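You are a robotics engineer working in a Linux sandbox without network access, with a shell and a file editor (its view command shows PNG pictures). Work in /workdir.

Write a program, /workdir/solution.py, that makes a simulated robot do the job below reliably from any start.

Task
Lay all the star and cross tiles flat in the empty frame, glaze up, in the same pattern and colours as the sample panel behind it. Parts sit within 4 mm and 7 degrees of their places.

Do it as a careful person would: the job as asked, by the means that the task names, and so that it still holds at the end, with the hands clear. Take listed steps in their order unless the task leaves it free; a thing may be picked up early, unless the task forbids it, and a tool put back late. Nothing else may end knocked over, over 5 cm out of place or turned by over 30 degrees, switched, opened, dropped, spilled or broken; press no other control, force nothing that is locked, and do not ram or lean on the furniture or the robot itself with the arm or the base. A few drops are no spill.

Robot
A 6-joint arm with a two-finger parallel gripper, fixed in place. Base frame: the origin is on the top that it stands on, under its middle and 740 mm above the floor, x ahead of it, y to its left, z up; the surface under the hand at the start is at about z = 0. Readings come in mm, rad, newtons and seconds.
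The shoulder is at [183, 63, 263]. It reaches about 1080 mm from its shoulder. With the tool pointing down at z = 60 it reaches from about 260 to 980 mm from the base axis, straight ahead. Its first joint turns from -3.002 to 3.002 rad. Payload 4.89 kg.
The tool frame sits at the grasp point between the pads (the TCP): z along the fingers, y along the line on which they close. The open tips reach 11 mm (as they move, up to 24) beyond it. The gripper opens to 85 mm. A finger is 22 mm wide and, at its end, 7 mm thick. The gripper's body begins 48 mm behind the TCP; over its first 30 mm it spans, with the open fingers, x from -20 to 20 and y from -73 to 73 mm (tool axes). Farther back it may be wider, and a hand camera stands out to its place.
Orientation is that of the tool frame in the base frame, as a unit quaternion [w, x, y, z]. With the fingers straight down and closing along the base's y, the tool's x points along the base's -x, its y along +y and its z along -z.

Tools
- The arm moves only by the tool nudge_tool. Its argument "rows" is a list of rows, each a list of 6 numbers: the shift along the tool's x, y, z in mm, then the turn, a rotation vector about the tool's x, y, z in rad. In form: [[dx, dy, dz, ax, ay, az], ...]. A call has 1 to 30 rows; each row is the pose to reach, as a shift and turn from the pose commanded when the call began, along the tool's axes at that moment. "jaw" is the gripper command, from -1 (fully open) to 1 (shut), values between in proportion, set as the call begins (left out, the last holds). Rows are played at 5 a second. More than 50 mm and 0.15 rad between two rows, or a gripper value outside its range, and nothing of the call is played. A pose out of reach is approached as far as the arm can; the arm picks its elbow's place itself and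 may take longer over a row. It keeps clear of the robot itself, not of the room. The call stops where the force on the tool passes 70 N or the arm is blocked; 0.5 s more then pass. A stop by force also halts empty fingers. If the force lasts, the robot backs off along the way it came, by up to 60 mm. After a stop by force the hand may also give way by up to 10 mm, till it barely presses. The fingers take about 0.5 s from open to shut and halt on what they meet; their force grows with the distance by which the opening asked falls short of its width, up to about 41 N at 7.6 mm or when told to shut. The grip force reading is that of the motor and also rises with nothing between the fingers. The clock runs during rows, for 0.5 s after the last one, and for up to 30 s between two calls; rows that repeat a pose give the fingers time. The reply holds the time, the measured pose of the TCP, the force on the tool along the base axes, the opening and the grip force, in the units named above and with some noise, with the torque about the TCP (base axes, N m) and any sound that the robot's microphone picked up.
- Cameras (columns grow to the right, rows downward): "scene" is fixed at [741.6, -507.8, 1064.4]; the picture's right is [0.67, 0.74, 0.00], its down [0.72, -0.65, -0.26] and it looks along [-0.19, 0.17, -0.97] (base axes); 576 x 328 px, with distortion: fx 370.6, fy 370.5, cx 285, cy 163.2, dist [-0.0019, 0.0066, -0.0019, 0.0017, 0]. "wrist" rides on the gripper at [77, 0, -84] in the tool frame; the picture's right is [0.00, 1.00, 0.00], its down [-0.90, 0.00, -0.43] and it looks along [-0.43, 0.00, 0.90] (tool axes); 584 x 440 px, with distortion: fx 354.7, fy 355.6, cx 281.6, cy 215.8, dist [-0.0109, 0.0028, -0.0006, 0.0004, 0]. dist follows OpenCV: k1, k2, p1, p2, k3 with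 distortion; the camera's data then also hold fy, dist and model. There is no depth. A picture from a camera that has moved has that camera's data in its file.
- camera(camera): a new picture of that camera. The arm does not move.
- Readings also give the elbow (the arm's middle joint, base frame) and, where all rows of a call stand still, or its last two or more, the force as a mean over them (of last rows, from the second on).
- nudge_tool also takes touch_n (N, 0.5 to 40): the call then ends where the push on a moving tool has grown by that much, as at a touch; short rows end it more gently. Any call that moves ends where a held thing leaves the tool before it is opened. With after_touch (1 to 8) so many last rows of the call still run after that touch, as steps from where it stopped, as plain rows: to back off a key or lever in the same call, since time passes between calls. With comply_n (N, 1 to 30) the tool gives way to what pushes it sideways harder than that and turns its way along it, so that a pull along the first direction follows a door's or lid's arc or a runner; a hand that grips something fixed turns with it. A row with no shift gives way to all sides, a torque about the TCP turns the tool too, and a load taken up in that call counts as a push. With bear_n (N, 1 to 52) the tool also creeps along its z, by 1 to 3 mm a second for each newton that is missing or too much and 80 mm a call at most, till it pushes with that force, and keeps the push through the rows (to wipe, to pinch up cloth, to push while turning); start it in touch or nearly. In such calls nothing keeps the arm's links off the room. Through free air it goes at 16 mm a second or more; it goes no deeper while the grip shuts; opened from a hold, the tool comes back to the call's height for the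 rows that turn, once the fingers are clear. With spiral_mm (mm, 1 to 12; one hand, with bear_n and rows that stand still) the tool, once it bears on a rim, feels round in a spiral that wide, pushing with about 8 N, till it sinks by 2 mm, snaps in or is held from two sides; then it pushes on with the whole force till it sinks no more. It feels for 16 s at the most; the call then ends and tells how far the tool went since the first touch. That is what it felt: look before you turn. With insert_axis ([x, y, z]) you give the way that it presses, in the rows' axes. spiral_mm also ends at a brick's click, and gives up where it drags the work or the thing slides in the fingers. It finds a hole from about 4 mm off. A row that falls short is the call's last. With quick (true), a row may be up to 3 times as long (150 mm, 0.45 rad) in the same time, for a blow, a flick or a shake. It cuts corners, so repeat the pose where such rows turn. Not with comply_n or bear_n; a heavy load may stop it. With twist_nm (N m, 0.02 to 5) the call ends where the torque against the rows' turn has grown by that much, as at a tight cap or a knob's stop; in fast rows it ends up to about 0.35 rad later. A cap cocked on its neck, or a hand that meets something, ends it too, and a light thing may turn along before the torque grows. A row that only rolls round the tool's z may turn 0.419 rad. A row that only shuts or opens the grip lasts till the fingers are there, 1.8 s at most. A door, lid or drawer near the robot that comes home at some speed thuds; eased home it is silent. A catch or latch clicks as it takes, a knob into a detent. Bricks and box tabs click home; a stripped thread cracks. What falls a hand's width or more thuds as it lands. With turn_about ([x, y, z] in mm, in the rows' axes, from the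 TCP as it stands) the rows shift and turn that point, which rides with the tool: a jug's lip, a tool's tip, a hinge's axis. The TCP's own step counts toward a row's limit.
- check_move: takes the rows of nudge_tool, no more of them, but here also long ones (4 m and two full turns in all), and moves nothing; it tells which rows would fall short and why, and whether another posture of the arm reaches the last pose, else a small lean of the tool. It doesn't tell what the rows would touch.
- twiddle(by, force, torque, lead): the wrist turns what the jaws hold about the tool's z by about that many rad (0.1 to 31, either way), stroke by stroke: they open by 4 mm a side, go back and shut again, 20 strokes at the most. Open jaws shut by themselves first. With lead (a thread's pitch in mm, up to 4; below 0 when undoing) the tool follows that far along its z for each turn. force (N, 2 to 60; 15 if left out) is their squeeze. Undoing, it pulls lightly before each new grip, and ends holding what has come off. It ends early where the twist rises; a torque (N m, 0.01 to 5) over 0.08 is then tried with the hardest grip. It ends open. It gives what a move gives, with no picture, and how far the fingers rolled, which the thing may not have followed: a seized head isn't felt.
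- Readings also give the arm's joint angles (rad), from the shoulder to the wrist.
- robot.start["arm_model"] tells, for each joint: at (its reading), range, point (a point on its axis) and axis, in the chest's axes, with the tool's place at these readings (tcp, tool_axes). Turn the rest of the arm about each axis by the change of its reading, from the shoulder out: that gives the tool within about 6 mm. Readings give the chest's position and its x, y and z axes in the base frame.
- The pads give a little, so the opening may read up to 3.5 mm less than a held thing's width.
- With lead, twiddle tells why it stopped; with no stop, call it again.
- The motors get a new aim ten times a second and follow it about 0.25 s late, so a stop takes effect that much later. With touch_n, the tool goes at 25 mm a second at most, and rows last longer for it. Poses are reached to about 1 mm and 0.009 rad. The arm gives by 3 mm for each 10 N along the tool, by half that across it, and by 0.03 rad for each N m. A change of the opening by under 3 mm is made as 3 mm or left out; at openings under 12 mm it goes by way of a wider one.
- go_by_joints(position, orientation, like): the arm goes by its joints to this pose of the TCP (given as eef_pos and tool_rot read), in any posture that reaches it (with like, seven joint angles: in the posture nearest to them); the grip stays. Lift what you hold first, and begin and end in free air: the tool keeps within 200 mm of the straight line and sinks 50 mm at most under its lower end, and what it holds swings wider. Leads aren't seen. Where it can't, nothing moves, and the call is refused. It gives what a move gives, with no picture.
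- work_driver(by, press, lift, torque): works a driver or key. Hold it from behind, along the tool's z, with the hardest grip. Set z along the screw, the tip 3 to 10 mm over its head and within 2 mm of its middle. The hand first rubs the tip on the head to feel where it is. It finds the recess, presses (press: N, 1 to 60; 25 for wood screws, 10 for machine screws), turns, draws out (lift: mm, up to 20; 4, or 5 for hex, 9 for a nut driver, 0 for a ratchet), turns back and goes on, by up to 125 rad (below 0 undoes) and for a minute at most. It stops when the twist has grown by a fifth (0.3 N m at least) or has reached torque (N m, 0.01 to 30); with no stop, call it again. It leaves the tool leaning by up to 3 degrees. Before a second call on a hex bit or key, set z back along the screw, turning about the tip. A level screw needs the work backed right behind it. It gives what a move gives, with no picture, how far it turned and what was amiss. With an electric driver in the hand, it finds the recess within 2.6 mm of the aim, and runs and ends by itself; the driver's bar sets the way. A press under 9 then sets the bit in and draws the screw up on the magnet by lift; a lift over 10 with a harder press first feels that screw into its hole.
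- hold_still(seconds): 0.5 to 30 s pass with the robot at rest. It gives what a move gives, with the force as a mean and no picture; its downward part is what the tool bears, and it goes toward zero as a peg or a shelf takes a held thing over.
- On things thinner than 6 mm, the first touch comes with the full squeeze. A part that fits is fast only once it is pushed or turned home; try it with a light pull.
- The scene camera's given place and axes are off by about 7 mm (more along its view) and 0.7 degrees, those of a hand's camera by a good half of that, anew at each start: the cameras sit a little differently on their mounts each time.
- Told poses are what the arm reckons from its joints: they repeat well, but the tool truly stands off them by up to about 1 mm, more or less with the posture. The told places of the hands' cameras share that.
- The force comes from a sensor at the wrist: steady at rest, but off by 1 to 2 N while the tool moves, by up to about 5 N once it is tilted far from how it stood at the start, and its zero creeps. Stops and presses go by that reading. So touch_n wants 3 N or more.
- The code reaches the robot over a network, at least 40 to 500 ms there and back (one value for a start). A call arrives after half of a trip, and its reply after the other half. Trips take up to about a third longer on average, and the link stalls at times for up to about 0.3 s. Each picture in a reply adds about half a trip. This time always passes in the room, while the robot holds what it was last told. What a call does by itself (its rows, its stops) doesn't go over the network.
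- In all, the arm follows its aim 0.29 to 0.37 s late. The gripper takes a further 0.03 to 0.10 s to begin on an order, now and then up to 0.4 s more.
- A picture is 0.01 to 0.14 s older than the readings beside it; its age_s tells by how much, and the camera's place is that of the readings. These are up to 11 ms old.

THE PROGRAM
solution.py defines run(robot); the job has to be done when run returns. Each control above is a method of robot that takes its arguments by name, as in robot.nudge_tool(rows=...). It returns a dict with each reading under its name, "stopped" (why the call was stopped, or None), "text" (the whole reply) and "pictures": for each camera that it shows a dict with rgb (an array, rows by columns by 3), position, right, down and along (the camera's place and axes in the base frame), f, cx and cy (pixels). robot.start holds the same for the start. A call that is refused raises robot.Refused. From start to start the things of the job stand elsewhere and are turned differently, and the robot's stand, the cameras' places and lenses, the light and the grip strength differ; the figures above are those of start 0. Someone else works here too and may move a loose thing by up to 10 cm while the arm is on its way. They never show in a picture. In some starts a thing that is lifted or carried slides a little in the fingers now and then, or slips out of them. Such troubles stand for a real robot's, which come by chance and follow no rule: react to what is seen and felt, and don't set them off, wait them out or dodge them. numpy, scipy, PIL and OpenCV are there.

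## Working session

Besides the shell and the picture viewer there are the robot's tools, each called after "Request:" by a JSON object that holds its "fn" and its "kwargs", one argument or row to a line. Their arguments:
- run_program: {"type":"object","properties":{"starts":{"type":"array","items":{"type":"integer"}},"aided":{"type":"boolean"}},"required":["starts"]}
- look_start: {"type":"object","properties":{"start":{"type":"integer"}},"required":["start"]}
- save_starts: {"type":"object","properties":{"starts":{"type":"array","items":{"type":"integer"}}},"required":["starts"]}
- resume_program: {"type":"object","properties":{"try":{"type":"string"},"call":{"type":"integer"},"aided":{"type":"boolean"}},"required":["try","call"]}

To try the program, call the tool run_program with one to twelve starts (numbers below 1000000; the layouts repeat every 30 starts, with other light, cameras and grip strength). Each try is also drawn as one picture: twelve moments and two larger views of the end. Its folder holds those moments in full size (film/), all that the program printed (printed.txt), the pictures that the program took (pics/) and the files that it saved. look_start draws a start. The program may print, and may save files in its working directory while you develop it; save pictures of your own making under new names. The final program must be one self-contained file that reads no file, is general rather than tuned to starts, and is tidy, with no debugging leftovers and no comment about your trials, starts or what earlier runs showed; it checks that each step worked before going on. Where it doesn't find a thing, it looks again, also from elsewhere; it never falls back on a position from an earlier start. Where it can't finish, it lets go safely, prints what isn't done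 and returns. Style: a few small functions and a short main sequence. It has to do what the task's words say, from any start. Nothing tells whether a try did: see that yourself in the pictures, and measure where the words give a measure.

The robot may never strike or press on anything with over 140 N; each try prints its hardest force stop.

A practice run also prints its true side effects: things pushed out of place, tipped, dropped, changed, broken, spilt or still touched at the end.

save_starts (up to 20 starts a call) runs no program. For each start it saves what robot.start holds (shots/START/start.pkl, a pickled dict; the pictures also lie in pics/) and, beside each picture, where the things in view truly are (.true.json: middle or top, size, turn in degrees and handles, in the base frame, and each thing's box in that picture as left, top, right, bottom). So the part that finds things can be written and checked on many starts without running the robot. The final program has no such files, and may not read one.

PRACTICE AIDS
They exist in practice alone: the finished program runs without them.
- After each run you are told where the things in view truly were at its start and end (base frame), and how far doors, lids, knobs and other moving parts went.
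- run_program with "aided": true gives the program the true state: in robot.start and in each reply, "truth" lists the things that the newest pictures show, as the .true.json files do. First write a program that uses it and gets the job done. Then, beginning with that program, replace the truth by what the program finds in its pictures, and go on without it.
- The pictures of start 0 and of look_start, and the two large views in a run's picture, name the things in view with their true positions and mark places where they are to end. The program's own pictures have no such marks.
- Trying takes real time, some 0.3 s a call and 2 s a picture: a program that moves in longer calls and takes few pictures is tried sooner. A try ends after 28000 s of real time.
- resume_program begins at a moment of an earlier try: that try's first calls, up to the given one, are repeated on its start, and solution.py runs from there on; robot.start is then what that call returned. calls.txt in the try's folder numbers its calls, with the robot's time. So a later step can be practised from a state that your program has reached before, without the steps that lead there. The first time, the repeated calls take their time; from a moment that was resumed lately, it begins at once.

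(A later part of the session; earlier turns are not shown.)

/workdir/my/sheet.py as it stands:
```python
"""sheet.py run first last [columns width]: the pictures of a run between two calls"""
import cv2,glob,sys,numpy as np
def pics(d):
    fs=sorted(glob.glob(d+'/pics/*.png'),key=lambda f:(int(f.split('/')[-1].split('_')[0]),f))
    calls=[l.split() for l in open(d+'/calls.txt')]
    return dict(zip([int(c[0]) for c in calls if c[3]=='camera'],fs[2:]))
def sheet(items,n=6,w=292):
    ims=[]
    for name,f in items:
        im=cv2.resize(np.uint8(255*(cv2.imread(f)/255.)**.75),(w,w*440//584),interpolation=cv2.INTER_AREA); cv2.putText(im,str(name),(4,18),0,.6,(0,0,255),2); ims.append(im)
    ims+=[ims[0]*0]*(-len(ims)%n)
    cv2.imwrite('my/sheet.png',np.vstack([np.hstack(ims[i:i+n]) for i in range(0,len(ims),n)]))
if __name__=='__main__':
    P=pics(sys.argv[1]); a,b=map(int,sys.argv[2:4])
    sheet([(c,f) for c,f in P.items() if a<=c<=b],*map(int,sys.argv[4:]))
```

Request:
{"fn": "run_program", "kwargs": {
  "starts": [230,231,202,203,204,205,236,207,208,239]
}}

```text
start 230: the program ran to its end; ended at 701 s after 397 calls; force stops 0; side effects: none; picture: runs/055_start230/film.png
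truly, at the start (base frame, mm): tile frame middle [290.0, -535.0, 13.0], turned -87.0 degrees; corner tile middle [432.0, -418.0, 7.0], turned -85.0 degrees; corner tile middle [461.0, -498.0, 7.0], turned -77.0 degrees; corner tile middle [444.0, -567.0, 7.0], turned 26.0 degrees; corner tile middle [451.0, -642.0, 7.0], turned -78.0 degrees; edge tile middle [288.0, -754.0, 7.0], turned -94.0 degrees; edge tile middle [373.0, -761.0, 7.0], turned -102.0 degrees; edge tile middle [455.0, -742.0, 7.0], turned -75.0 degrees; edge tile middle [295.0, -903.0, 7.0], turned -96.0 degrees; edge tile middle [378.0, -860.0, 7.0], turned -115.0 degrees; edge tile middle [471.0, -837.0, 7.0], turned -87.0 degrees; white star tile middle [309.0, -179.0, 7.0], turned -83.0 degrees; yellow star tile middle [166.0, -313.0, 7.0], turned -91.0 degrees; blue star tile middle [420.0, -315.0, 7.0], turned -73.0 degrees; blue star tile middle [178.0, -209.0, 7.0], turned -95.0 degrees; yellow star tile middle [505.0, -203.0, 7.0], turned -76.0 degrees
truly, at the end (base frame, mm): tile frame middle [290.0, -535.0, 13.0], turned -87.0 degrees; corner tile middle [356.0, -632.0, 23.0], turned 94.0 degrees; corner tile middle [237.0, -639.0, 23.0], turned 4.0 degrees; corner tile middle [224.0, -438.0, 23.0], turned -87.0 degrees; corner tile middle [345.0, -431.0, 23.0], turned -175.0 degrees; edge tile middle [285.0, -436.0, 23.0], turned -176.0 degrees; edge tile middle [229.0, -499.0, 23.0], turned -86.0 degrees; edge tile middle [233.0, -579.0, 23.0], turned -86.0 degrees; edge tile middle [297.0, -635.0, 23.0], turned 3.0 degrees; edge tile middle [346.0, -492.0, 23.0], turned 93.0 degrees; edge tile middle [352.0, -571.0, 23.0], turned 94.0 degrees; white star tile middle [246.0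, -458.0, 23.0], turned -86.0 degrees; yellow star tile middle [330.0, -533.0, 23.0], turned -87.0 degrees; blue star tile middle [256.0, -619.0, 23.0], turned -86.0 degrees; blue star tile middle [326.0, -453.0, 23.0], turned -87.0 degrees; yellow star tile middle [251.0, -538.0, 23.0], turned -132.0 degrees
All tiles lie in the frame as in the sample.

start 231: the program ran to its end; ended at 652 s after 372 calls; force stops 0; side effects: none; picture: runs/055_start231/film.png
truly, at the start (base frame, mm): tile frame middle [522.0, -237.0, 13.0], turned 1.0 degrees; corner tile middle [416.0, -53.0, 7.0], turned 125.0 degrees; corner tile middle [494.0, -91.0, 7.0], turned -106.0 degrees; corner tile middle [581.0, -61.0, 7.0], turned 176.0 degrees; corner tile middle [647.0, -78.0, 7.0], turned -7.0 degrees; edge tile middle [734.0, -197.0, 7.0], turned 27.0 degrees; edge tile middle [754.0, -116.0, 7.0], turned 9.0 degrees; edge tile middle [747.0, -47.0, 7.0], turned 11.0 degrees; edge tile middle [864.0, -283.0, 7.0], turned -13.0 degrees; edge tile middle [864.0, -186.0, 7.0], turned 14.0 degrees; edge tile middle [796.0, 51.0, 7.0], turned 7.0 degrees; white star tile middle [192.0, -190.0, 7.0], turned 7.0 degrees; yellow star tile middle [335.0, -414.0, 7.0], turned -23.0 degrees; blue star tile middle [315.0, -80.0, 7.0], turned 17.0 degrees; blue star tile middle [221.0, -366.0, 7.0], turned 8.0 degrees; yellow star tile middle [198.0, -43.0, 7.0], turned 17.0 degrees
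truly, at the end (base frame, mm): tile frame middle [522.0, -237.0, 13.0], turned 1.0 degrees; corner tile middle [621.0, -174.0, 23.0], turned -179.0 degrees; corner tile middle [623.0, -297.0, 23.0], turned 91.0 degrees; corner tile middle [422.0, -178.0, 23.0], turned -90.0 degrees; corner tile middle [423.0, -297.0, 23.0], turned 1.0 degrees; edge tile middle [422.0, -238.0, 23.0], turned -89.0 degrees; edge tile middle [484.0, -297.0, 23.0], turned 1.0 degrees; edge tile middle [563.0, -296.0, 23.0], turned 1.0 degrees; edge tile middle [481.0, -177.0, 23.0], turned -180.0 degrees; edge tile middle [561.0, -176.0, 23.0], turned -179.0 degrees; edge tile middle [622.0, -234.0, 23.0], turned 91.0 degrees; white star tile middle [443.0, -276.0, 23.0], turned 1.0 degrees; yellow star tile middle [520.0, -197.0, 23.0], turned 1.0 degrees; blue star tile middle [604.0, -276.0, 23.0], turned 46.0 degrees; blue star tile middle [443.0, -198.0, 23.0], turned 45.0 degrees; yellow star tile middle [523.0, -277.0, 23.0], turned 0.0 degrees
All tiles lie in the frame as in the sample.

start 202: the program ran to its end; ended at 577 s after 348 calls; force stops 0; side effects: none; picture: runs/055_start202/film.png
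truly, at the start (base frame, mm): tile frame middle [534.0, 252.0, 13.0], turned -1.0 degrees; corner tile middle [416.0, 430.0, 7.0], turned -18.0 degrees; corner tile middle [490.0, 407.0, 7.0], turned -157.0 degrees; corner tile middle [563.0, 470.0, 7.0], turned -10.0 degrees; corner tile middle [645.0, 423.0, 7.0], turned 112.0 degrees; edge tile middle [744.0, 314.0, 7.0], turned 15.0 degrees; edge tile middle [742.0, 392.0, 7.0], turned -2.0 degrees; edge tile middle [740.0, 478.0, 7.0], turned -26.0 degrees; edge tile middle [873.0, 241.0, 7.0], turned 38.0 degrees; edge tile middle [900.0, 327.0, 7.0], turned -7.0 degrees; edge tile middle [868.0, 468.0, 7.0], turned -34.0 degrees; white star tile middle [205.0, 310.0, 7.0], turned 8.0 degrees; yellow star tile middle [327.0, 152.0, 7.0], turned -3.0 degrees; blue star tile middle [319.0, 438.0, 7.0], turned 16.0 degrees; blue star tile middle [230.0, 128.0, 7.0], turned -3.0 degrees; yellow star tile middle [198.0, 434.0, 7.0], turned 46.0 degrees
truly, at the end (base frame, mm): tile frame middle [534.0, 252.0, 13.0], turned -1.0 degrees; corner tile middle [636.0, 310.0, 23.0], turned 180.0 degrees; corner tile middle [635.0, 190.0, 23.0], turned 89.0 degrees; corner tile middle [432.0, 193.0, 23.0], turned 0.0 degrees; corner tile middle [435.0, 314.0, 23.0], turned -91.0 degrees; edge tile middle [434.0, 253.0, 23.0], turned -91.0 degrees; edge tile middle [493.0, 193.0, 23.0], turned -1.0 degrees; edge tile middle [573.0, 191.0, 23.0], turned -1.0 degrees; edge tile middle [496.0, 313.0, 23.0], turned 179.0 degrees; edge tile middle [576.0, 312.0, 23.0], turned 179.0 degrees; edge tile middle [633.0, 250.0, 23.0], turned 89.0 degrees; white star tile middle [453.0, 213.0, 23.0], turned -1.0 degrees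; yellow star tile middle [537.0, 291.0, 23.0], turned -1.0 degrees; blue star tile middle [613.0, 210.0, 23.0], turned -1.0 degrees; blue star tile middle [455.0, 293.0, 23.0], turned -1.0 degrees; yellow star tile middle [533.0, 212.0, 23.0], turned -1.0 degrees
All tiles lie in the frame as in the sample.

start 203: the program ran to its end; ended at 597 s after 337 calls; force stops 0; side effects: none; picture: runs/055_start203/film.png
truly, at the start (base frame, mm): tile frame middle [525.0, 260.0, 13.0], turned 2.0 degrees; corner tile middle [344.0, 354.0, 7.0], turned 10.0 degrees; corner tile middle [499.0, 435.0, 7.0], turned 32.0 degrees; corner tile middle [564.0, 400.0, 7.0], turned 2.0 degrees; corner tile middle [617.0, 464.0, 7.0], turned 23.0 degrees; edge tile middle [756.0, 290.0, 7.0], turned 2.0 degrees; edge tile middle [733.0, 360.0, 7.0], turned 5.0 degrees; edge tile middle [753.0, 436.0, 7.0], turned -3.0 degrees; edge tile middle [856.0, 295.0, 7.0], turned 11.0 degrees; edge tile middle [838.0, 359.0, 7.0], turned -5.0 degrees; edge tile middle [807.0, 571.0, 7.0], turned 6.0 degrees; white star tile middle [176.0, 309.0, 7.0], turned -6.0 degrees; yellow star tile middle [337.0, 93.0, 7.0], turned 3.0 degrees; blue star tile middle [317.0, 444.0, 7.0], turned 21.0 degrees; blue star tile middle [218.0, 134.0, 7.0], turned -27.0 degrees; yellow star tile middle [187.0, 421.0, 7.0], turned 31.0 degrees
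truly, at the end (base frame, mm): tile frame middle [525.0, 260.0, 13.0], turned 2.0 degrees; corner tile middle [624.0, 324.0, 23.0], turned -178.0 degrees; corner tile middle [627.0, 203.0, 23.0], turned 93.0 degrees; corner tile middle [426.0, 195.0, 23.0], turned 2.0 degrees; corner tile middle [422.0, 317.0, 23.0], turned -87.0 degrees; edge tile middle [487.0, 198.0, 23.0], turned 3.0 degrees; edge tile middle [425.0, 256.0, 23.0], turned -88.0 degrees; edge tile middle [568.0, 202.0, 23.0], turned 2.0 degrees; edge tile middle [563.0, 321.0, 23.0], turned -178.0 degrees; edge tile middle [482.0, 318.0, 23.0], turned -178.0 degrees; edge tile middle [625.0, 264.0, 23.0], turned 93.0 degrees; white star tile middle [446.0, 217.0, 23.0], turned -43.0 degrees; yellow star tile middle [524.0, 300.0, 23.0], turned 47.0 degrees; blue star tile middle [607.0, 223.0, 23.0], turned 3.0 degrees; blue star tile middle [444.0, 296.0, 23.0], turned 2.0 degrees; yellow star tile middle [526.0, 220.0, 23.0], turned 2.0 degrees
All tiles lie in the frame as in the sample.

start 204: the program ran to its end; ended at 59 s after 25 calls; force stops 0; side effects: none; picture: runs/055_start204/film.png
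truly, at the start (base frame, mm): tile frame middle [527.0, 171.0, 13.0], turned 2.0 degrees; corner tile middle [410.0, 374.0, 7.0], turned -13.0 degrees; corner tile middle [474.0, 410.0, 7.0], turned -2.0 degrees; corner tile middle [519.0, 320.0, 7.0], turned 115.0 degrees; corner tile middle [599.0, 365.0, 7.0], turned 121.0 degrees; edge tile middle [733.0, 246.0, 7.0], turned -7.0 degrees; edge tile middle [759.0, 337.0, 7.0], turned 8.0 degrees; edge tile middle [746.0, 422.0, 7.0], turned -3.0 degrees; edge tile middle [857.0, 269.0, 7.0], turned 3.0 degrees; edge tile middle [906.0, 331.0, 7.0], turned -10.0 degrees; edge tile middle [843.0, 405.0, 7.0], turned -11.0 degrees; white star tile middle [197.0, 255.0, 7.0], turned 6.0 degrees; yellow star tile middle [323.0, 117.0, 7.0], turned -9.0 degrees; blue star tile middle [324.0, 400.0, 7.0], turned 1.0 degrees; blue star tile middle [216.0, 94.0, 7.0], turned -2.0 degrees; yellow star tile middle [205.0, 376.0, 7.0], turned 33.0 degrees
truly, at the end (base frame, mm): tile frame middle [527.0, 171.0, 13.0], turned 2.0 degrees; corner tile middle [410.0, 374.0, 7.0], turned -13.0 degrees; corner tile middle [474.0, 410.0, 7.0], turned -2.0 degrees; corner tile middle [519.0, 320.0, 7.0], turned 115.0 degrees; corner tile middle [599.0, 365.0, 7.0], turned 121.0 degrees; edge tile middle [733.0, 246.0, 7.0], turned -7.0 degrees; edge tile middle [759.0, 337.0, 7.0], turned 8.0 degrees; edge tile middle [746.0, 422.0, 7.0], turned -3.0 degrees; edge tile middle [857.0, 269.0, 7.0], turned 3.0 degrees; edge tile middle [906.0, 331.0, 7.0], turned -10.0 degrees; edge tile middle [843.0, 405.0, 7.0], turned -11.0 degrees; yellow star tile middle [323.0, 117.0, 7.0], turned -9.0 degrees; blue star tile middle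 [324.0, 400.0, 7.0], turned 1.0 degrees; blue star tile middle [216.0, 94.0, 7.0], turned -2.0 degrees; yellow star tile middle [205.0, 376.0, 7.0], turned 33.0 degrees; white star tile middle [317.0, 293.0, 7.0], turned 5.0 degrees
Stopped: the sample panel wasn't found
Not done: no tile was laid.

start 205: the program ran to its end; ended at 579 s after 347 calls; force stops 0; side effects: none; picture: runs/055_start205/film.png
truly, at the start (base frame, mm): tile frame middle [210.0, 536.0, 13.0], turned 47.0 degrees; corner tile middle [-22.0, 625.0, 7.0], turned -58.0 degrees; corner tile middle [33.0, 652.0, 7.0], turned 41.0 degrees; corner tile middle [122.0, 679.0, 7.0], turned -21.0 degrees; corner tile middle [157.0, 743.0, 7.0], turned 55.0 degrees; edge tile middle [291.0, 744.0, 7.0], turned 49.0 degrees; edge tile middle [257.0, 798.0, 7.0], turned 49.0 degrees; edge tile middle [206.0, 855.0, 7.0], turned 42.0 degrees; edge tile middle [390.0, 813.0, 7.0], turned 47.0 degrees; edge tile middle [345.0, 856.0, 7.0], turned 46.0 degrees; edge tile middle [291.0, 918.0, 7.0], turned 39.0 degrees; white star tile middle [-71.0, 360.0, 7.0], turned 57.0 degrees; yellow star tile middle [91.0, 352.0, 7.0], turned 31.0 degrees; blue star tile middle [-73.0, 536.0, 7.0], turned 31.0 degrees; blue star tile middle [-9.0, 261.0, 7.0], turned 44.0 degrees; yellow star tile middle [-202.0, 444.0, 7.0], turned 87.0 degrees
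truly, at the end (base frame, mm): tile frame middle [210.0, 536.0, 13.0], turned 47.0 degrees; corner tile middle [234.0, 650.0, 23.0], turned -133.0 degrees; corner tile middle [323.0, 569.0, 23.0], turned 137.0 degrees; corner tile middle [186.0, 422.0, 23.0], turned 46.0 degrees; corner tile middle [96.0, 504.0, 23.0], turned -43.0 degrees; edge tile middle [141.0, 462.0, 23.0], turned -43.0 degrees; edge tile middle [227.0, 465.0, 23.0], turned 47.0 degrees; edge tile middle [281.0, 524.0, 23.0], turned 47.0 degrees; edge tile middle [139.0, 548.0, 23.0], turned -133.0 degrees; edge tile middle [193.0, 607.0, 23.0], turned -133.0 degrees; edge tile middle [277.0, 609.0, 23.0], turned 137.0 degrees; white star tile middle [185.0, 450.0, 23.0], turned 47.0 degrees; yellow star tile middle [179.0, 563.0, 23.0], turned 47.0 degrees; blue star tile middle [293.0, 567.0, 23.0], turned 2.0 degrees; blue star tile middle [127.0, 505.0, 23.0], turned 47.0 degrees; yellow star tile middle [239.0, 508.0, 23.0], turned 47.0 degrees
All tiles lie in the frame as in the sample.

start 236: the program ran to its end; ended at 628 s after 350 calls; force stops 0; side effects: none; picture: runs/055_start236/film.png
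truly, at the start (base frame, mm): tile frame middle [190.0, 557.0, 13.0], turned 41.0 degrees; corner tile middle [-15.0, 608.0, 7.0], turned 30.0 degrees; corner tile middle [43.0, 644.0, 7.0], turned 45.0 degrees; corner tile middle [105.0, 704.0, 7.0], turned 18.0 degrees; corner tile middle [137.0, 786.0, 7.0], turned 51.0 degrees; edge tile middle [333.0, 711.0, 7.0], turned 68.0 degrees; edge tile middle [274.0, 779.0, 7.0], turned 35.0 degrees; edge tile middle [198.0, 833.0, 7.0], turned 44.0 degrees; edge tile middle [395.0, 816.0, 7.0], turned 77.0 degrees; edge tile middle [324.0, 874.0, 7.0], turned 52.0 degrees; edge tile middle [292.0, 949.0, 7.0], turned 26.0 degrees; white star tile middle [-92.0, 349.0, 7.0], turned 63.0 degrees; yellow star tile middle [90.0, 363.0, 7.0], turned 42.0 degrees; blue star tile middle [-68.0, 519.0, 7.0], turned 47.0 degrees; blue star tile middle [98.0, 210.0, 7.0], turned 11.0 degrees; yellow star tile middle [-220.0, 475.0, 7.0], turned 155.0 degrees
truly, at the end (base frame, mm): tile frame middle [190.0, 557.0, 13.0], turned 41.0 degrees; corner tile middle [225.0, 667.0, 23.0], turned -138.0 degrees; corner tile middle [305.0, 578.0, 23.0], turned 131.0 degrees; corner tile middle [154.0, 446.0, 23.0], turned 41.0 degrees; corner tile middle [75.0, 537.0, 23.0], turned -49.0 degrees; edge tile middle [115.0, 492.0, 23.0], turned -49.0 degrees; edge tile middle [199.0, 486.0, 23.0], turned 41.0 degrees; edge tile middle [260.0, 539.0, 23.0], turned 41.0 degrees; edge tile middle [120.0, 575.0, 23.0], turned -139.0 degrees; edge tile middle [180.0, 627.0, 23.0], turned -139.0 degrees; edge tile middle [265.0, 623.0, 23.0], turned 132.0 degrees; white star tile middle [156.0, 475.0, 23.0], turned 41.0 degrees; yellow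 star tile middle [164.0, 588.0, 23.0], turned 41.0 degrees; blue star tile middle [275.0, 580.0, 23.0], turned -4.0 degrees; blue star tile middle [104.0, 535.0, 23.0], turned 41.0 degrees; yellow star tile middle [216.0, 528.0, 23.0], turned 86.0 degrees
All tiles lie in the frame as in the sample.

start 207: the program ran to its end; ended at 703 s after 375 calls; force stops 0; side effects: none; picture: runs/055_start207/film.png
truly, at the start (base frame, mm): tile frame middle [541.0, 238.0, 13.0], turned 1.0 degrees; corner tile middle [437.0, 446.0, 7.0], turned 1.0 degrees; corner tile middle [507.0, 395.0, 7.0], turned -10.0 degrees; corner tile middle [495.0, 468.0, 7.0], turned -14.0 degrees; corner tile middle [621.0, 428.0, 7.0], turned 25.0 degrees; edge tile middle [758.0, 305.0, 7.0], turned 3.0 degrees; edge tile middle [723.0, 377.0, 7.0], turned -2.0 degrees; edge tile middle [722.0, 483.0, 7.0], turned 28.0 degrees; edge tile middle [892.0, 286.0, 7.0], turned -26.0 degrees; edge tile middle [817.0, 377.0, 7.0], turned -4.0 degrees; edge tile middle [879.0, 478.0, 7.0], turned -20.0 degrees; white star tile middle [214.0, 308.0, 7.0], turned -1.0 degrees; yellow star tile middle [323.0, 95.0, 7.0], turned -21.0 degrees; blue star tile middle [310.0, 462.0, 7.0], turned 23.0 degrees; blue star tile middle [183.0, 136.0, 7.0], turned -37.0 degrees; yellow star tile middle [173.0, 444.0, 7.0], turned 99.0 degrees
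truly, at the end (base frame, mm): tile frame middle [541.0, 238.0, 13.0], turned 1.0 degrees; corner tile middle [641.0, 300.0, 23.0], turned -180.0 degrees; corner tile middle [643.0, 179.0, 23.0], turned 90.0 degrees; corner tile middle [439.0, 298.0, 23.0], turned -89.0 degrees; corner tile middle [441.0, 175.0, 23.0], turned 1.0 degrees; edge tile middle [502.0, 179.0, 23.0], turned 1.0 degrees; edge tile middle [441.0, 237.0, 23.0], turned -89.0 degrees; edge tile middle [582.0, 178.0, 23.0], turned 1.0 degrees; edge tile middle [580.0, 300.0, 23.0], turned -179.0 degrees; edge tile middle [500.0, 298.0, 23.0], turned -179.0 degrees; edge tile middle [641.0, 240.0, 23.0], turned 91.0 degrees; white star tile middle [460.0, 197.0, 23.0], turned -44.0 degrees; yellow star tile middle [539.0, 278.0, 23.0], turned 1.0 degrees; blue star tile middle [623.0, 199.0, 23.0], turned 1.0 degrees; blue star tile middle [460.0, 277.0, 23.0], turned 1.0 degrees; yellow star tile middle [541.0, 198.0, 23.0], turned 46.0 degrees
All tiles lie in the frame as in the sample.

start 208: the program ran to its end; ended at 580 s after 314 calls; force stops 0; side effects: none; picture: runs/055_start208/film.png
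truly, at the start (base frame, mm): tile frame middle [539.0, 256.0, 13.0], turned 1.0 degrees; corner tile middle [415.0, 428.0, 7.0], turned 9.0 degrees; corner tile middle [477.0, 467.0, 7.0], turned 8.0 degrees; corner tile middle [510.0, 405.0, 7.0], turned 97.0 degrees; corner tile middle [602.0, 399.0, 7.0], turned 165.0 degrees; edge tile middle [751.0, 300.0, 7.0], turned -126.0 degrees; edge tile middle [739.0, 385.0, 7.0], turned -8.0 degrees; edge tile middle [730.0, 457.0, 7.0], turned -4.0 degrees; edge tile middle [878.0, 259.0, 7.0], turned 0.0 degrees; edge tile middle [857.0, 343.0, 7.0], turned -2.0 degrees; edge tile middle [755.0, 539.0, 7.0], turned 21.0 degrees; yellow star tile middle [331.0, 132.0, 7.0], turned -17.0 degrees; blue star tile middle [321.0, 429.0, 7.0], turned 29.0 degrees; blue star tile middle [195.0, 122.0, 7.0], turned -43.0 degrees; yellow star tile middle [202.0, 448.0, 7.0], turned 25.0 degrees; white star tile middle [311.0, 256.0, 7.0], turned 43.0 degrees
truly, at the end (base frame, mm): tile frame middle [539.0, 256.0, 13.0], turned 1.0 degrees; corner tile middle [438.0, 314.0, 23.0], turned -88.0 degrees; corner tile middle [637.0, 317.0, 23.0], turned -179.0 degrees; corner tile middle [639.0, 198.0, 23.0], turned 91.0 degrees; corner tile middle [439.0, 195.0, 23.0], turned 2.0 degrees; edge tile middle [438.0, 255.0, 23.0], turned -89.0 degrees; edge tile middle [500.0, 195.0, 23.0], turned 1.0 degrees; edge tile middle [579.0, 196.0, 23.0], turned 1.0 degrees; edge tile middle [577.0, 316.0, 23.0], turned -179.0 degrees; edge tile middle [497.0, 315.0, 23.0], turned -179.0 degrees; edge tile middle [638.0, 257.0, 23.0], turned 90.0 degrees; white star tile middle [459.0, 216.0, 23.0], turned -44.0 degrees; yellow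 star tile middle [538.0, 296.0, 23.0], turned 1.0 degrees; blue star tile middle [618.0, 218.0, 23.0], turned 1.0 degrees; blue star tile middle [459.0, 295.0, 23.0], turned 1.0 degrees; yellow star tile middle [538.0, 216.0, 23.0], turned -44.0 degrees
All tiles lie in the frame as in the sample.

start 239: the program ran to its end; ended at 654 s after 388 calls; force stops 0; side effects: none; picture: runs/055_start239/film.png
truly, at the start (base frame, mm): tile frame middle [270.0, -528.0, 13.0], turned -91.0 degrees; corner tile middle [418.0, -414.0, 7.0], turned -91.0 degrees; corner tile middle [459.0, -496.0, 7.0], turned -169.0 degrees; corner tile middle [450.0, -579.0, 7.0], turned -113.0 degrees; corner tile middle [410.0, -648.0, 7.0], turned -79.0 degrees; edge tile middle [287.0, -760.0, 7.0], turned -100.0 degrees; edge tile middle [389.0, -743.0, 7.0], turned -89.0 degrees; edge tile middle [472.0, -741.0, 7.0], turned -109.0 degrees; edge tile middle [182.0, -784.0, 7.0], turned 33.0 degrees; edge tile middle [333.0, -904.0, 7.0], turned -99.0 degrees; edge tile middle [516.0, -842.0, 7.0], turned -93.0 degrees; white star tile middle [310.0, -193.0, 7.0], turned -86.0 degrees; yellow star tile middle [196.0, -308.0, 7.0], turned -99.0 degrees; blue star tile middle [446.0, -326.0, 7.0], turned -53.0 degrees; blue star tile middle [189.0, -160.0, 7.0], turned -125.0 degrees; yellow star tile middle [443.0, -189.0, 7.0], turned -56.0 degrees
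truly, at the end (base frame, mm): tile frame middle [270.0, -528.0, 13.0], turned -91.0 degrees; corner tile middle [328.0, -630.0, 23.0], turned 86.0 degrees; corner tile middle [334.0, -430.0, 23.0], turned 178.0 degrees; corner tile middle [208.0, -626.0, 23.0], turned 0.0 degrees; corner tile middle [213.0, -426.0, 23.0], turned -92.0 degrees; edge tile middle [273.0, -428.0, 23.0], turned 178.0 degrees; edge tile middle [211.0, -487.0, 23.0], turned -92.0 degrees; edge tile middle [209.0, -567.0, 23.0], turned -92.0 degrees; edge tile middle [331.0, -490.0, 23.0], turned 89.0 degrees; edge tile middle [329.0, -571.0, 23.0], turned 89.0 degrees; edge tile middle [268.0, -629.0, 23.0], turned -2.0 degrees; white star tile middle [232.0, -447.0, 23.0], turned -91.0 degrees; yellow star tile middle [231.0, -528.0, 23.0], turned -91.0 degrees; blue star tile middle [229.0, -607.0, 23.0], turned -91.0 degrees; blue star tile middle [312.0, -450.0, 23.0], turned -92.0 degrees; yellow star tile middle [310.0, -531.0, 23.0], turned -92.0 degrees
All tiles lie in the frame as in the sample.
```

```bash
cd /workdir && cmp solution.py my/solution_final_v14.py && echo same; ls runs/055_start204/pics; cat runs/055_start204/calls.txt; python3 my/sheet.py runs/055_start204 0 30 4 380 || cat my/sheet.py
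```

```text
same
000_scene.json
000_scene.png
000_wrist.json
000_wrist.png
002_wrist.json
002_wrist.png
005_wrist.json
005_wrist.png
007_wrist.json
007_wrist.png
010_wrist.json
010_wrist.png
014_wrist.json
014_wrist.png
018_wrist.json
018_wrist.png
021_wrist.json
021_wrist.png
025_wrist.json
025_wrist.png
029_wrist.json
029_wrist.png
033_wrist.json
033_wrist.png
1 4.4 s nudge_tool
2 4.8 s camera
3 7.7 s nudge_tool
4 8.3 s camera
5 11.3 s nudge_tool
6 11.8 s camera
7 15.4 s nudge_tool
8 15.9 s camera
9 21.4 s nudge_tool
10 23.5 s nudge_tool
11 24.0 s camera
12 29.4 s nudge_tool
13 30.8 s nudge_tool
14 31.2 s camera
15 36.5 s nudge_tool
16 37.0 s camera
17 42.5 s nudge_tool
18 43.5 s nudge_tool
19 43.9 s camera
20 49.3 s nudge_tool
21 51.6 s nudge_tool
22 52.1 s camera
23 57.6 s nudge_tool
24 58.6 s nudge_tool
25 59.0 s camera
```

View /workdir/my/sheet.png

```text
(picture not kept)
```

```bash
cd /workdir && cat src/p1_things.py
```

```text
"""Lay star and cross tiles into a frame, copying the sample panel behind it.

Lengths are in mm, angles in rad, poses are 4x4 matrices in the base frame.
A tile's origin is the middle of its painted rosette, on the glaze.  The frame's
origin is on the table under its middle, with y pointing at the sample.
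"""
import time
from collections import Counter, namedtuple
from copy import copy, deepcopy
from functools import lru_cache
from itertools import islice, product, takewhile

import cv2
import numpy as np
from numpy.linalg import inv, norm
from scipy import fft
from scipy.ndimage import gaussian_filter1d
from scipy.optimize import minimize
from scipy.spatial.transform import Rotation

DEG = np.pi / 180


# ---------------------------------------------------------------- geometry

def pose(position=(0, 0, 0), turn=(0, 0, 0)):
    T = np.eye(4)
    T[:3, :3] = Rotation.from_rotvec(turn).as_matrix()
    T[:3, 3] = position
    return T


def level(x=0.0, y=0.0, z=0.0, yaw=0.0):
    return pose((x, y, z), (0, 0, yaw))


def raised(T, dz):
    return level(z=dz) @ T


def apply(T, points):
    return np.asarray(points, float) @ T[:3, :3].T + T[:3, 3]


def heading(T):
    return np.arctan2(T[1, 0], T[0, 0])


def slope(T):
    return np.arccos(min(1.0, abs(T[2, 2])))


def difference(A, B):
    """Shift and turn that lead from A to B, in the axes of A."""
    D = inv(A) @ B
    return np.r_[D[:3, 3], Rotation.from_matrix(D[:3, :3]).as_rotvec()]


def beneath(T):
    return level(*T[:2, 3], 0, heading(T))


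def spread(A, B):
    return norm(A[:2, 3] - B[:2, 3])


def turned(points, angle):
    c, s = np.cos(angle), np.sin(angle)
    return np.asarray(points, float) @ np.array([[c, s], [-s, c]])


def circle(count):
    return np.vstack([turned([[1, 0]], 2 * np.pi * k / count) for k in range(count)])


def rectangle(half_x, half_y):
    return np.array([[-1, -1], [1, -1], [1, 1], [-1, 1]]) * [half_x, half_y]


def lifted(polygon, z=0.0):
    return np.c_[polygon, np.full(len(polygon), z)]


def distance_outside(polygon, points):
    """Signed distance of points in the plane from a polygon."""
    contour = np.float32(polygon)
    return np.array([-cv2.pointPolygonTest(contour, (float(p[0]), float(p[1])), True) for p in points])


# ---------------------------------------------------------------- the things of the job

PITCH, THICK = 80.0, 14.0                # pattern pitch, tile thickness
TIP, SHOULDER, WAIST = 38.6, 27.9, 10.7  # a cross's arm: length, straight part, half width
FLOOR, RIM = 16.0, 25.0                  # heights of the frame's bed and rim
LAID = FLOOR + THICK
TOLERANCE = (4.0, 7 * DEG)
INSIDE, OUTSIDE = rectangle(120.4, 80.4), rectangle(138.5, 98.5)
FOOT = rectangle(152, 94) + [0, 22]      # the foot of the sample's stand, round the point under the sample
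FOOT_TOP = 28.0

STARS = ("blue", "white", "yellow")
CROSSES = ("corner", "edge", "cross")
STAR = circle(16) * np.tile([[TIP], [29.5]], (8, 1))
ARM = [[SHOULDER, -WAIST], [TIP, 0], [SHOULDER, WAIST], [WAIST, WAIST]]
CROSS = np.vstack([turned(ARM, k * np.pi / 2) for k in range(4)])
OUTLINE = {"cross": CROSS,
           "edge": np.vstack([[[1 - TIP, 1], [TIP - 1, 1]], CROSS[2:9]]),
           "corner": np.vstack([[[1, 1], [TIP - 1, 1]], CROSS[2:5], [[1, TIP - 1]]]),
           **{kind: STAR for kind in STARS}}
SYMMETRY = {"cross": 4, "edge": 1, "corner": 1, **{kind: 8 for kind in STARS}}
SIDES = {"cross": [45], "edge": [-90, 45, 135], "corner": [-90, 180, 45],    # those that it can stand on
         **{kind: [22.5] for kind in STARS}}
BEVEL = 0.8                              # the painted face stands this far above the outline
STAR_PETAL = [[7.8, 0], [18.0, -3.2], [22.85, -2.4], [28.1, 0], [22.85, 2.4], [18.0, 3.2]]
CROSS_PETAL = [[8.7, 0], [18.3, -4.4], [23.0, -3.2], [27.8, 0], [23.0, 3.2], [18.3, 4.4]]

# Colours as multiples of the table's grey.
GREY, CREAM = (1.0, 1.0, 1.0), (1.65, 1.62, 1.5)
CLAY, LIT_CLAY = (0.55, 0.39, 0.14), (1.3, 1.0, 0.7)
WOOD, BED, TEAL = (0.65, 0.32, 0.14), (1.35, 1.35, 1.3), (0.15, 1.15, 1.2)
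GLAZE = {"blue": (0.15, 0.3, 1.25), "white": CREAM, "yellow": (1.6, 1.2, 0.12),
         **{kind: TEAL for kind in CROSSES}}
PETAL = {"blue": CREAM, "white": (0.15, 0.4, 1.05), "yellow": (0.9, 0.2, 0.1),
         **{kind: (0.05, 0.3, 0.55) for kind in CROSSES}}
# Mixes of red, green and blue that fall off sharply across a thing's outline.
WOODEN = (1.0, -0.3, -0.7)
CONTRAST = {"blue": (-0.5, -0.5, 1.0), "white": (0.0, 0.4, 0.6), "yellow": (0.6, 0.4, -0.7),
            **{kind: (-1.0, 0.5, 0.5) for kind in CROSSES}}

Tile = namedtuple("Tile", "kind pose")
Edges = namedtuple("Edges", "points normals mixes")

STAR_PLACES = [level(x * PITCH, y * PITCH) for y in (-0.5, 0.5) for x in (-1, 0, 1)]
CROSS_PLACES = [Tile(kind, level(x * PITCH, y * PITCH, 0, quarter * np.pi / 2)) for kind, x, y, quarter in [
    ("corner", -1.5, -1, 0), ("corner", 1.5, -1, 1), ("corner", 1.5, 1, 2), ("corner", -1.5, 1, 3),
    ("edge", -0.5, -1, 0), ("edge", 0.5, -1, 0), ("edge", 1.5, 0, 1),
    ("edge", 0.5, 1, 2), ("edge", -0.5, 1, 2), ("edge", -1.5, 0, 3),
    ("cross", -0.5, 0, 0), ("cross", 0.5, 0, 0)]]


def petals(kind):
    count, petal = (8, STAR_PETAL) if kind in STARS else (4, CROSS_PETAL)
    return [turned(petal, 2 * np.pi * k / count) for k in range(count)]


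def outline_of(tile):
    return apply(tile.pose, lifted(OUTLINE[tile.kind]))


def middle_of(tile):
    return outline_of(tile).mean(0)


def body_of(tile):
    return np.vstack([outline_of(tile), outline_of(tile) - THICK * tile.pose[:3, 2]])


def faces_of(tile, upper=0.0, lower=THICK):
    """The faces of the slice of a tile between two depths under its glaze."""
    a, b = (outline_of(tile) - depth * tile.pose[:3, 2] for depth in (upper, lower))
    return [a, b, *np.stack([a, np.roll(a, 1, 0), np.roll(b, 1, 0), b], 1)]


def fallen(tile):
    """Whether a tile stands on a side or lies on its face."""
    return tile.pose[2, 2] < 0.5


def footprint(tile):
    """What a tile covers from above, and its height."""
    body = body_of(tile)
    cover = cv2.convexHull(np.float32(body[:, :2]))[:, 0] if fallen(tile) else outline_of(tile)[:, :2]
    return cover, body[:, 2].max()


def resting(kind, tip=0, side=0):
    """A tile on the ground over the origin, tipped by so many degrees toward one of its sides."""
    turn = pose(turn=(0, tip * DEG, 0)) @ level(yaw=-side * DEG)
    body = body_of(Tile(kind, turn))
    return Tile(kind, level(*-body.mean(0)[:2], -body[:, 2].min()) @ turn)


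def turns_of(tile):
    """The poses in which a tile looks the same."""
    count = SYMMETRY[tile.kind]
    return [tile.pose @ level(yaw=2 * np.pi * k / count) for k in range(count)]


def sides_of(kind):
    """The poses in which a tile can stand on the ground over the origin."""
    return [T for side in SIDES[kind] for T in turns_of(resting(kind, 90, side))]


def settled(tile, ground):
    """A fallen tile as it would come to rest on a level ground."""
    rest = max(sides_of(tile.kind) + [resting(tile.kind, 180).pose], key=lambda T: T[2, :3] @ tile.pose[2, :3])
    turn = tile.pose[:3, :3] @ rest[:3, :3].T
    yaw = np.arctan2(turn[1, 0] - turn[0, 1], turn[0, 0] + turn[1, 1])
    return Tile(tile.kind, level(*body_of(tile).mean(0)[:2], ground, yaw) @ rest)


def gap_between(a, b):
    """The narrowest gap between two outlines; below zero where they overlap."""
    return min(distance_outside(a[:, :2], b).min(), distance_outside(b[:, :2], a).min())


def polygon_edges(polygon, mix, step=2.5, margin=2.0, z=0.0):
    """Points along a polygon's sides with their outward normals."""
    points, normals = [], []
    for a, b in zip(polygon, np.roll(polygon, -1, 0)):
        length = norm(b - a)
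        along = (b - a) / length
        for s in np.linspace(margin, length - margin, max(1, round(length / step) - 1)):
            points.append([*(a + s * along), z])
            normals.append([along[1], -along[0], 0])
    return Edges(np.array(points), np.array(normals), np.tile(mix, (len(points), 1)))


def joined(parts):
    return Edges(*(np.vstack(field) for field in zip(*parts)))


def chosen(edges, which):
    return Edges(*(field[which] for field in edges))


@lru_cache(None)
def tile_edges(kind):
    outline = polygon_edges(OUTLINE[kind], CONTRAST[kind])
    if kind in STARS:
        mix = np.sign(sum(PETAL[kind]) - sum(GLAZE[kind])) * np.array([0.3, 0.4, 0.0])
        return joined([outline] + [polygon_edges(p, mix, 3.0, 2.5, BEVEL) for p in petals(kind)])
    radius = norm(outline.points, axis=1)
    on_cream = (radius < 8.5) | ((abs(radius - 18.3) < 2.5) & (abs(outline.points[:, :2]).min(1) < 2))
    return chosen(outline, ~on_cream)


def posed_edges(tile):
    edges = tile_edges(tile.kind)
    return Edges(apply(tile.pose, edges.points), edges.normals @ tile.pose[:3, :3].T, edges.mixes)


def frame_edges(eye, laid=()):
    """The rim's edges that stand out against what lies beyond them, seen from eye.

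    Inner edges next to laid tiles are left out.  All is in the frame's axes.
    """
    outer, inner = (polygon_edges(polygon, WOODEN, 4, 5, RIM) for polygon in (OUTSIDE, INSIDE[::-1]))
    for tile in laid:
        inner = chosen(inner, norm(inner.points - middle_of(tile), axis=1) > 48)
    edges = joined([outer, inner])
    return chosen(edges, ((eye - edges.points) * edges.normals).sum(1) < 0)


def drawing(layers, half, scale, yaw=0.0):
    """A plan of (polygon, colour) layers, half mm to each side, at scale mm a pixel."""
    size, fine = 2 * int(half / scale) + 1, 4
    canvas = np.zeros((size * fine, size * fine, 3), np.float32)
    for polygon, colour in layers:
        corners = turned(polygon, yaw) * fine / scale + (size * fine - 1) / 2
        cv2.fillPoly(canvas, [np.int32(np.round(corners * 16))], colour, shift=4)
    return cv2.resize(canvas, (size, size), interpolation=cv2.INTER_AREA)


def stencil(outline, layers, ground, border, scale, yaw):
    """How a thing looks from above, and the mask of it and a border round it."""
    half = norm(outline, axis=1).max() + border + scale
    cover = drawing([(outline, GREY)], half, scale, yaw)
    look = cover * drawing(layers, half, scale, yaw) + (1 - cover) * np.float32(ground)
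    width = 2 * round(border / scale) + 1
    mask = cv2.dilate(np.uint8(cover[..., 0] > 0.5), cv2.getStructuringElement(cv2.MORPH_ELLIPSE, (width, width)))
    return look, np.float32(mask)


@lru_cache(None)
def tile_stencil(kind, scale, yaw):
    layers = [(rectangle(50, 50), GLAZE[kind]), (7 * circle(16), CREAM), (3.2 * circle(16), GLAZE[kind])]
    layers += [(p, PETAL[kind]) for p in petals(kind)]
    return stencil(OUTLINE[kind], layers, (0.75, 0.7, 0.6), 4, scale, yaw)


@lru_cache(None)
def frame_stencil(scale, yaw, empty):
    look, mask = stencil(OUTSIDE, [(2 * OUTSIDE, WOOD), (INSIDE, BED)], GREY, 15, scale, yaw)
    inside = drawing([(INSIDE, GREY)], len(mask) // 2 * scale, scale, yaw)[..., 0] > 0.5
    return look, mask if empty else mask * ~inside


@lru_cache(None)
def panel_stencil(scale, yaw):
    layers = [(outline_of(place)[:, :2], TEAL) for place in CROSS_PLACES]
    return stencil(INSIDE, layers, GREY, 15, scale, yaw)
```

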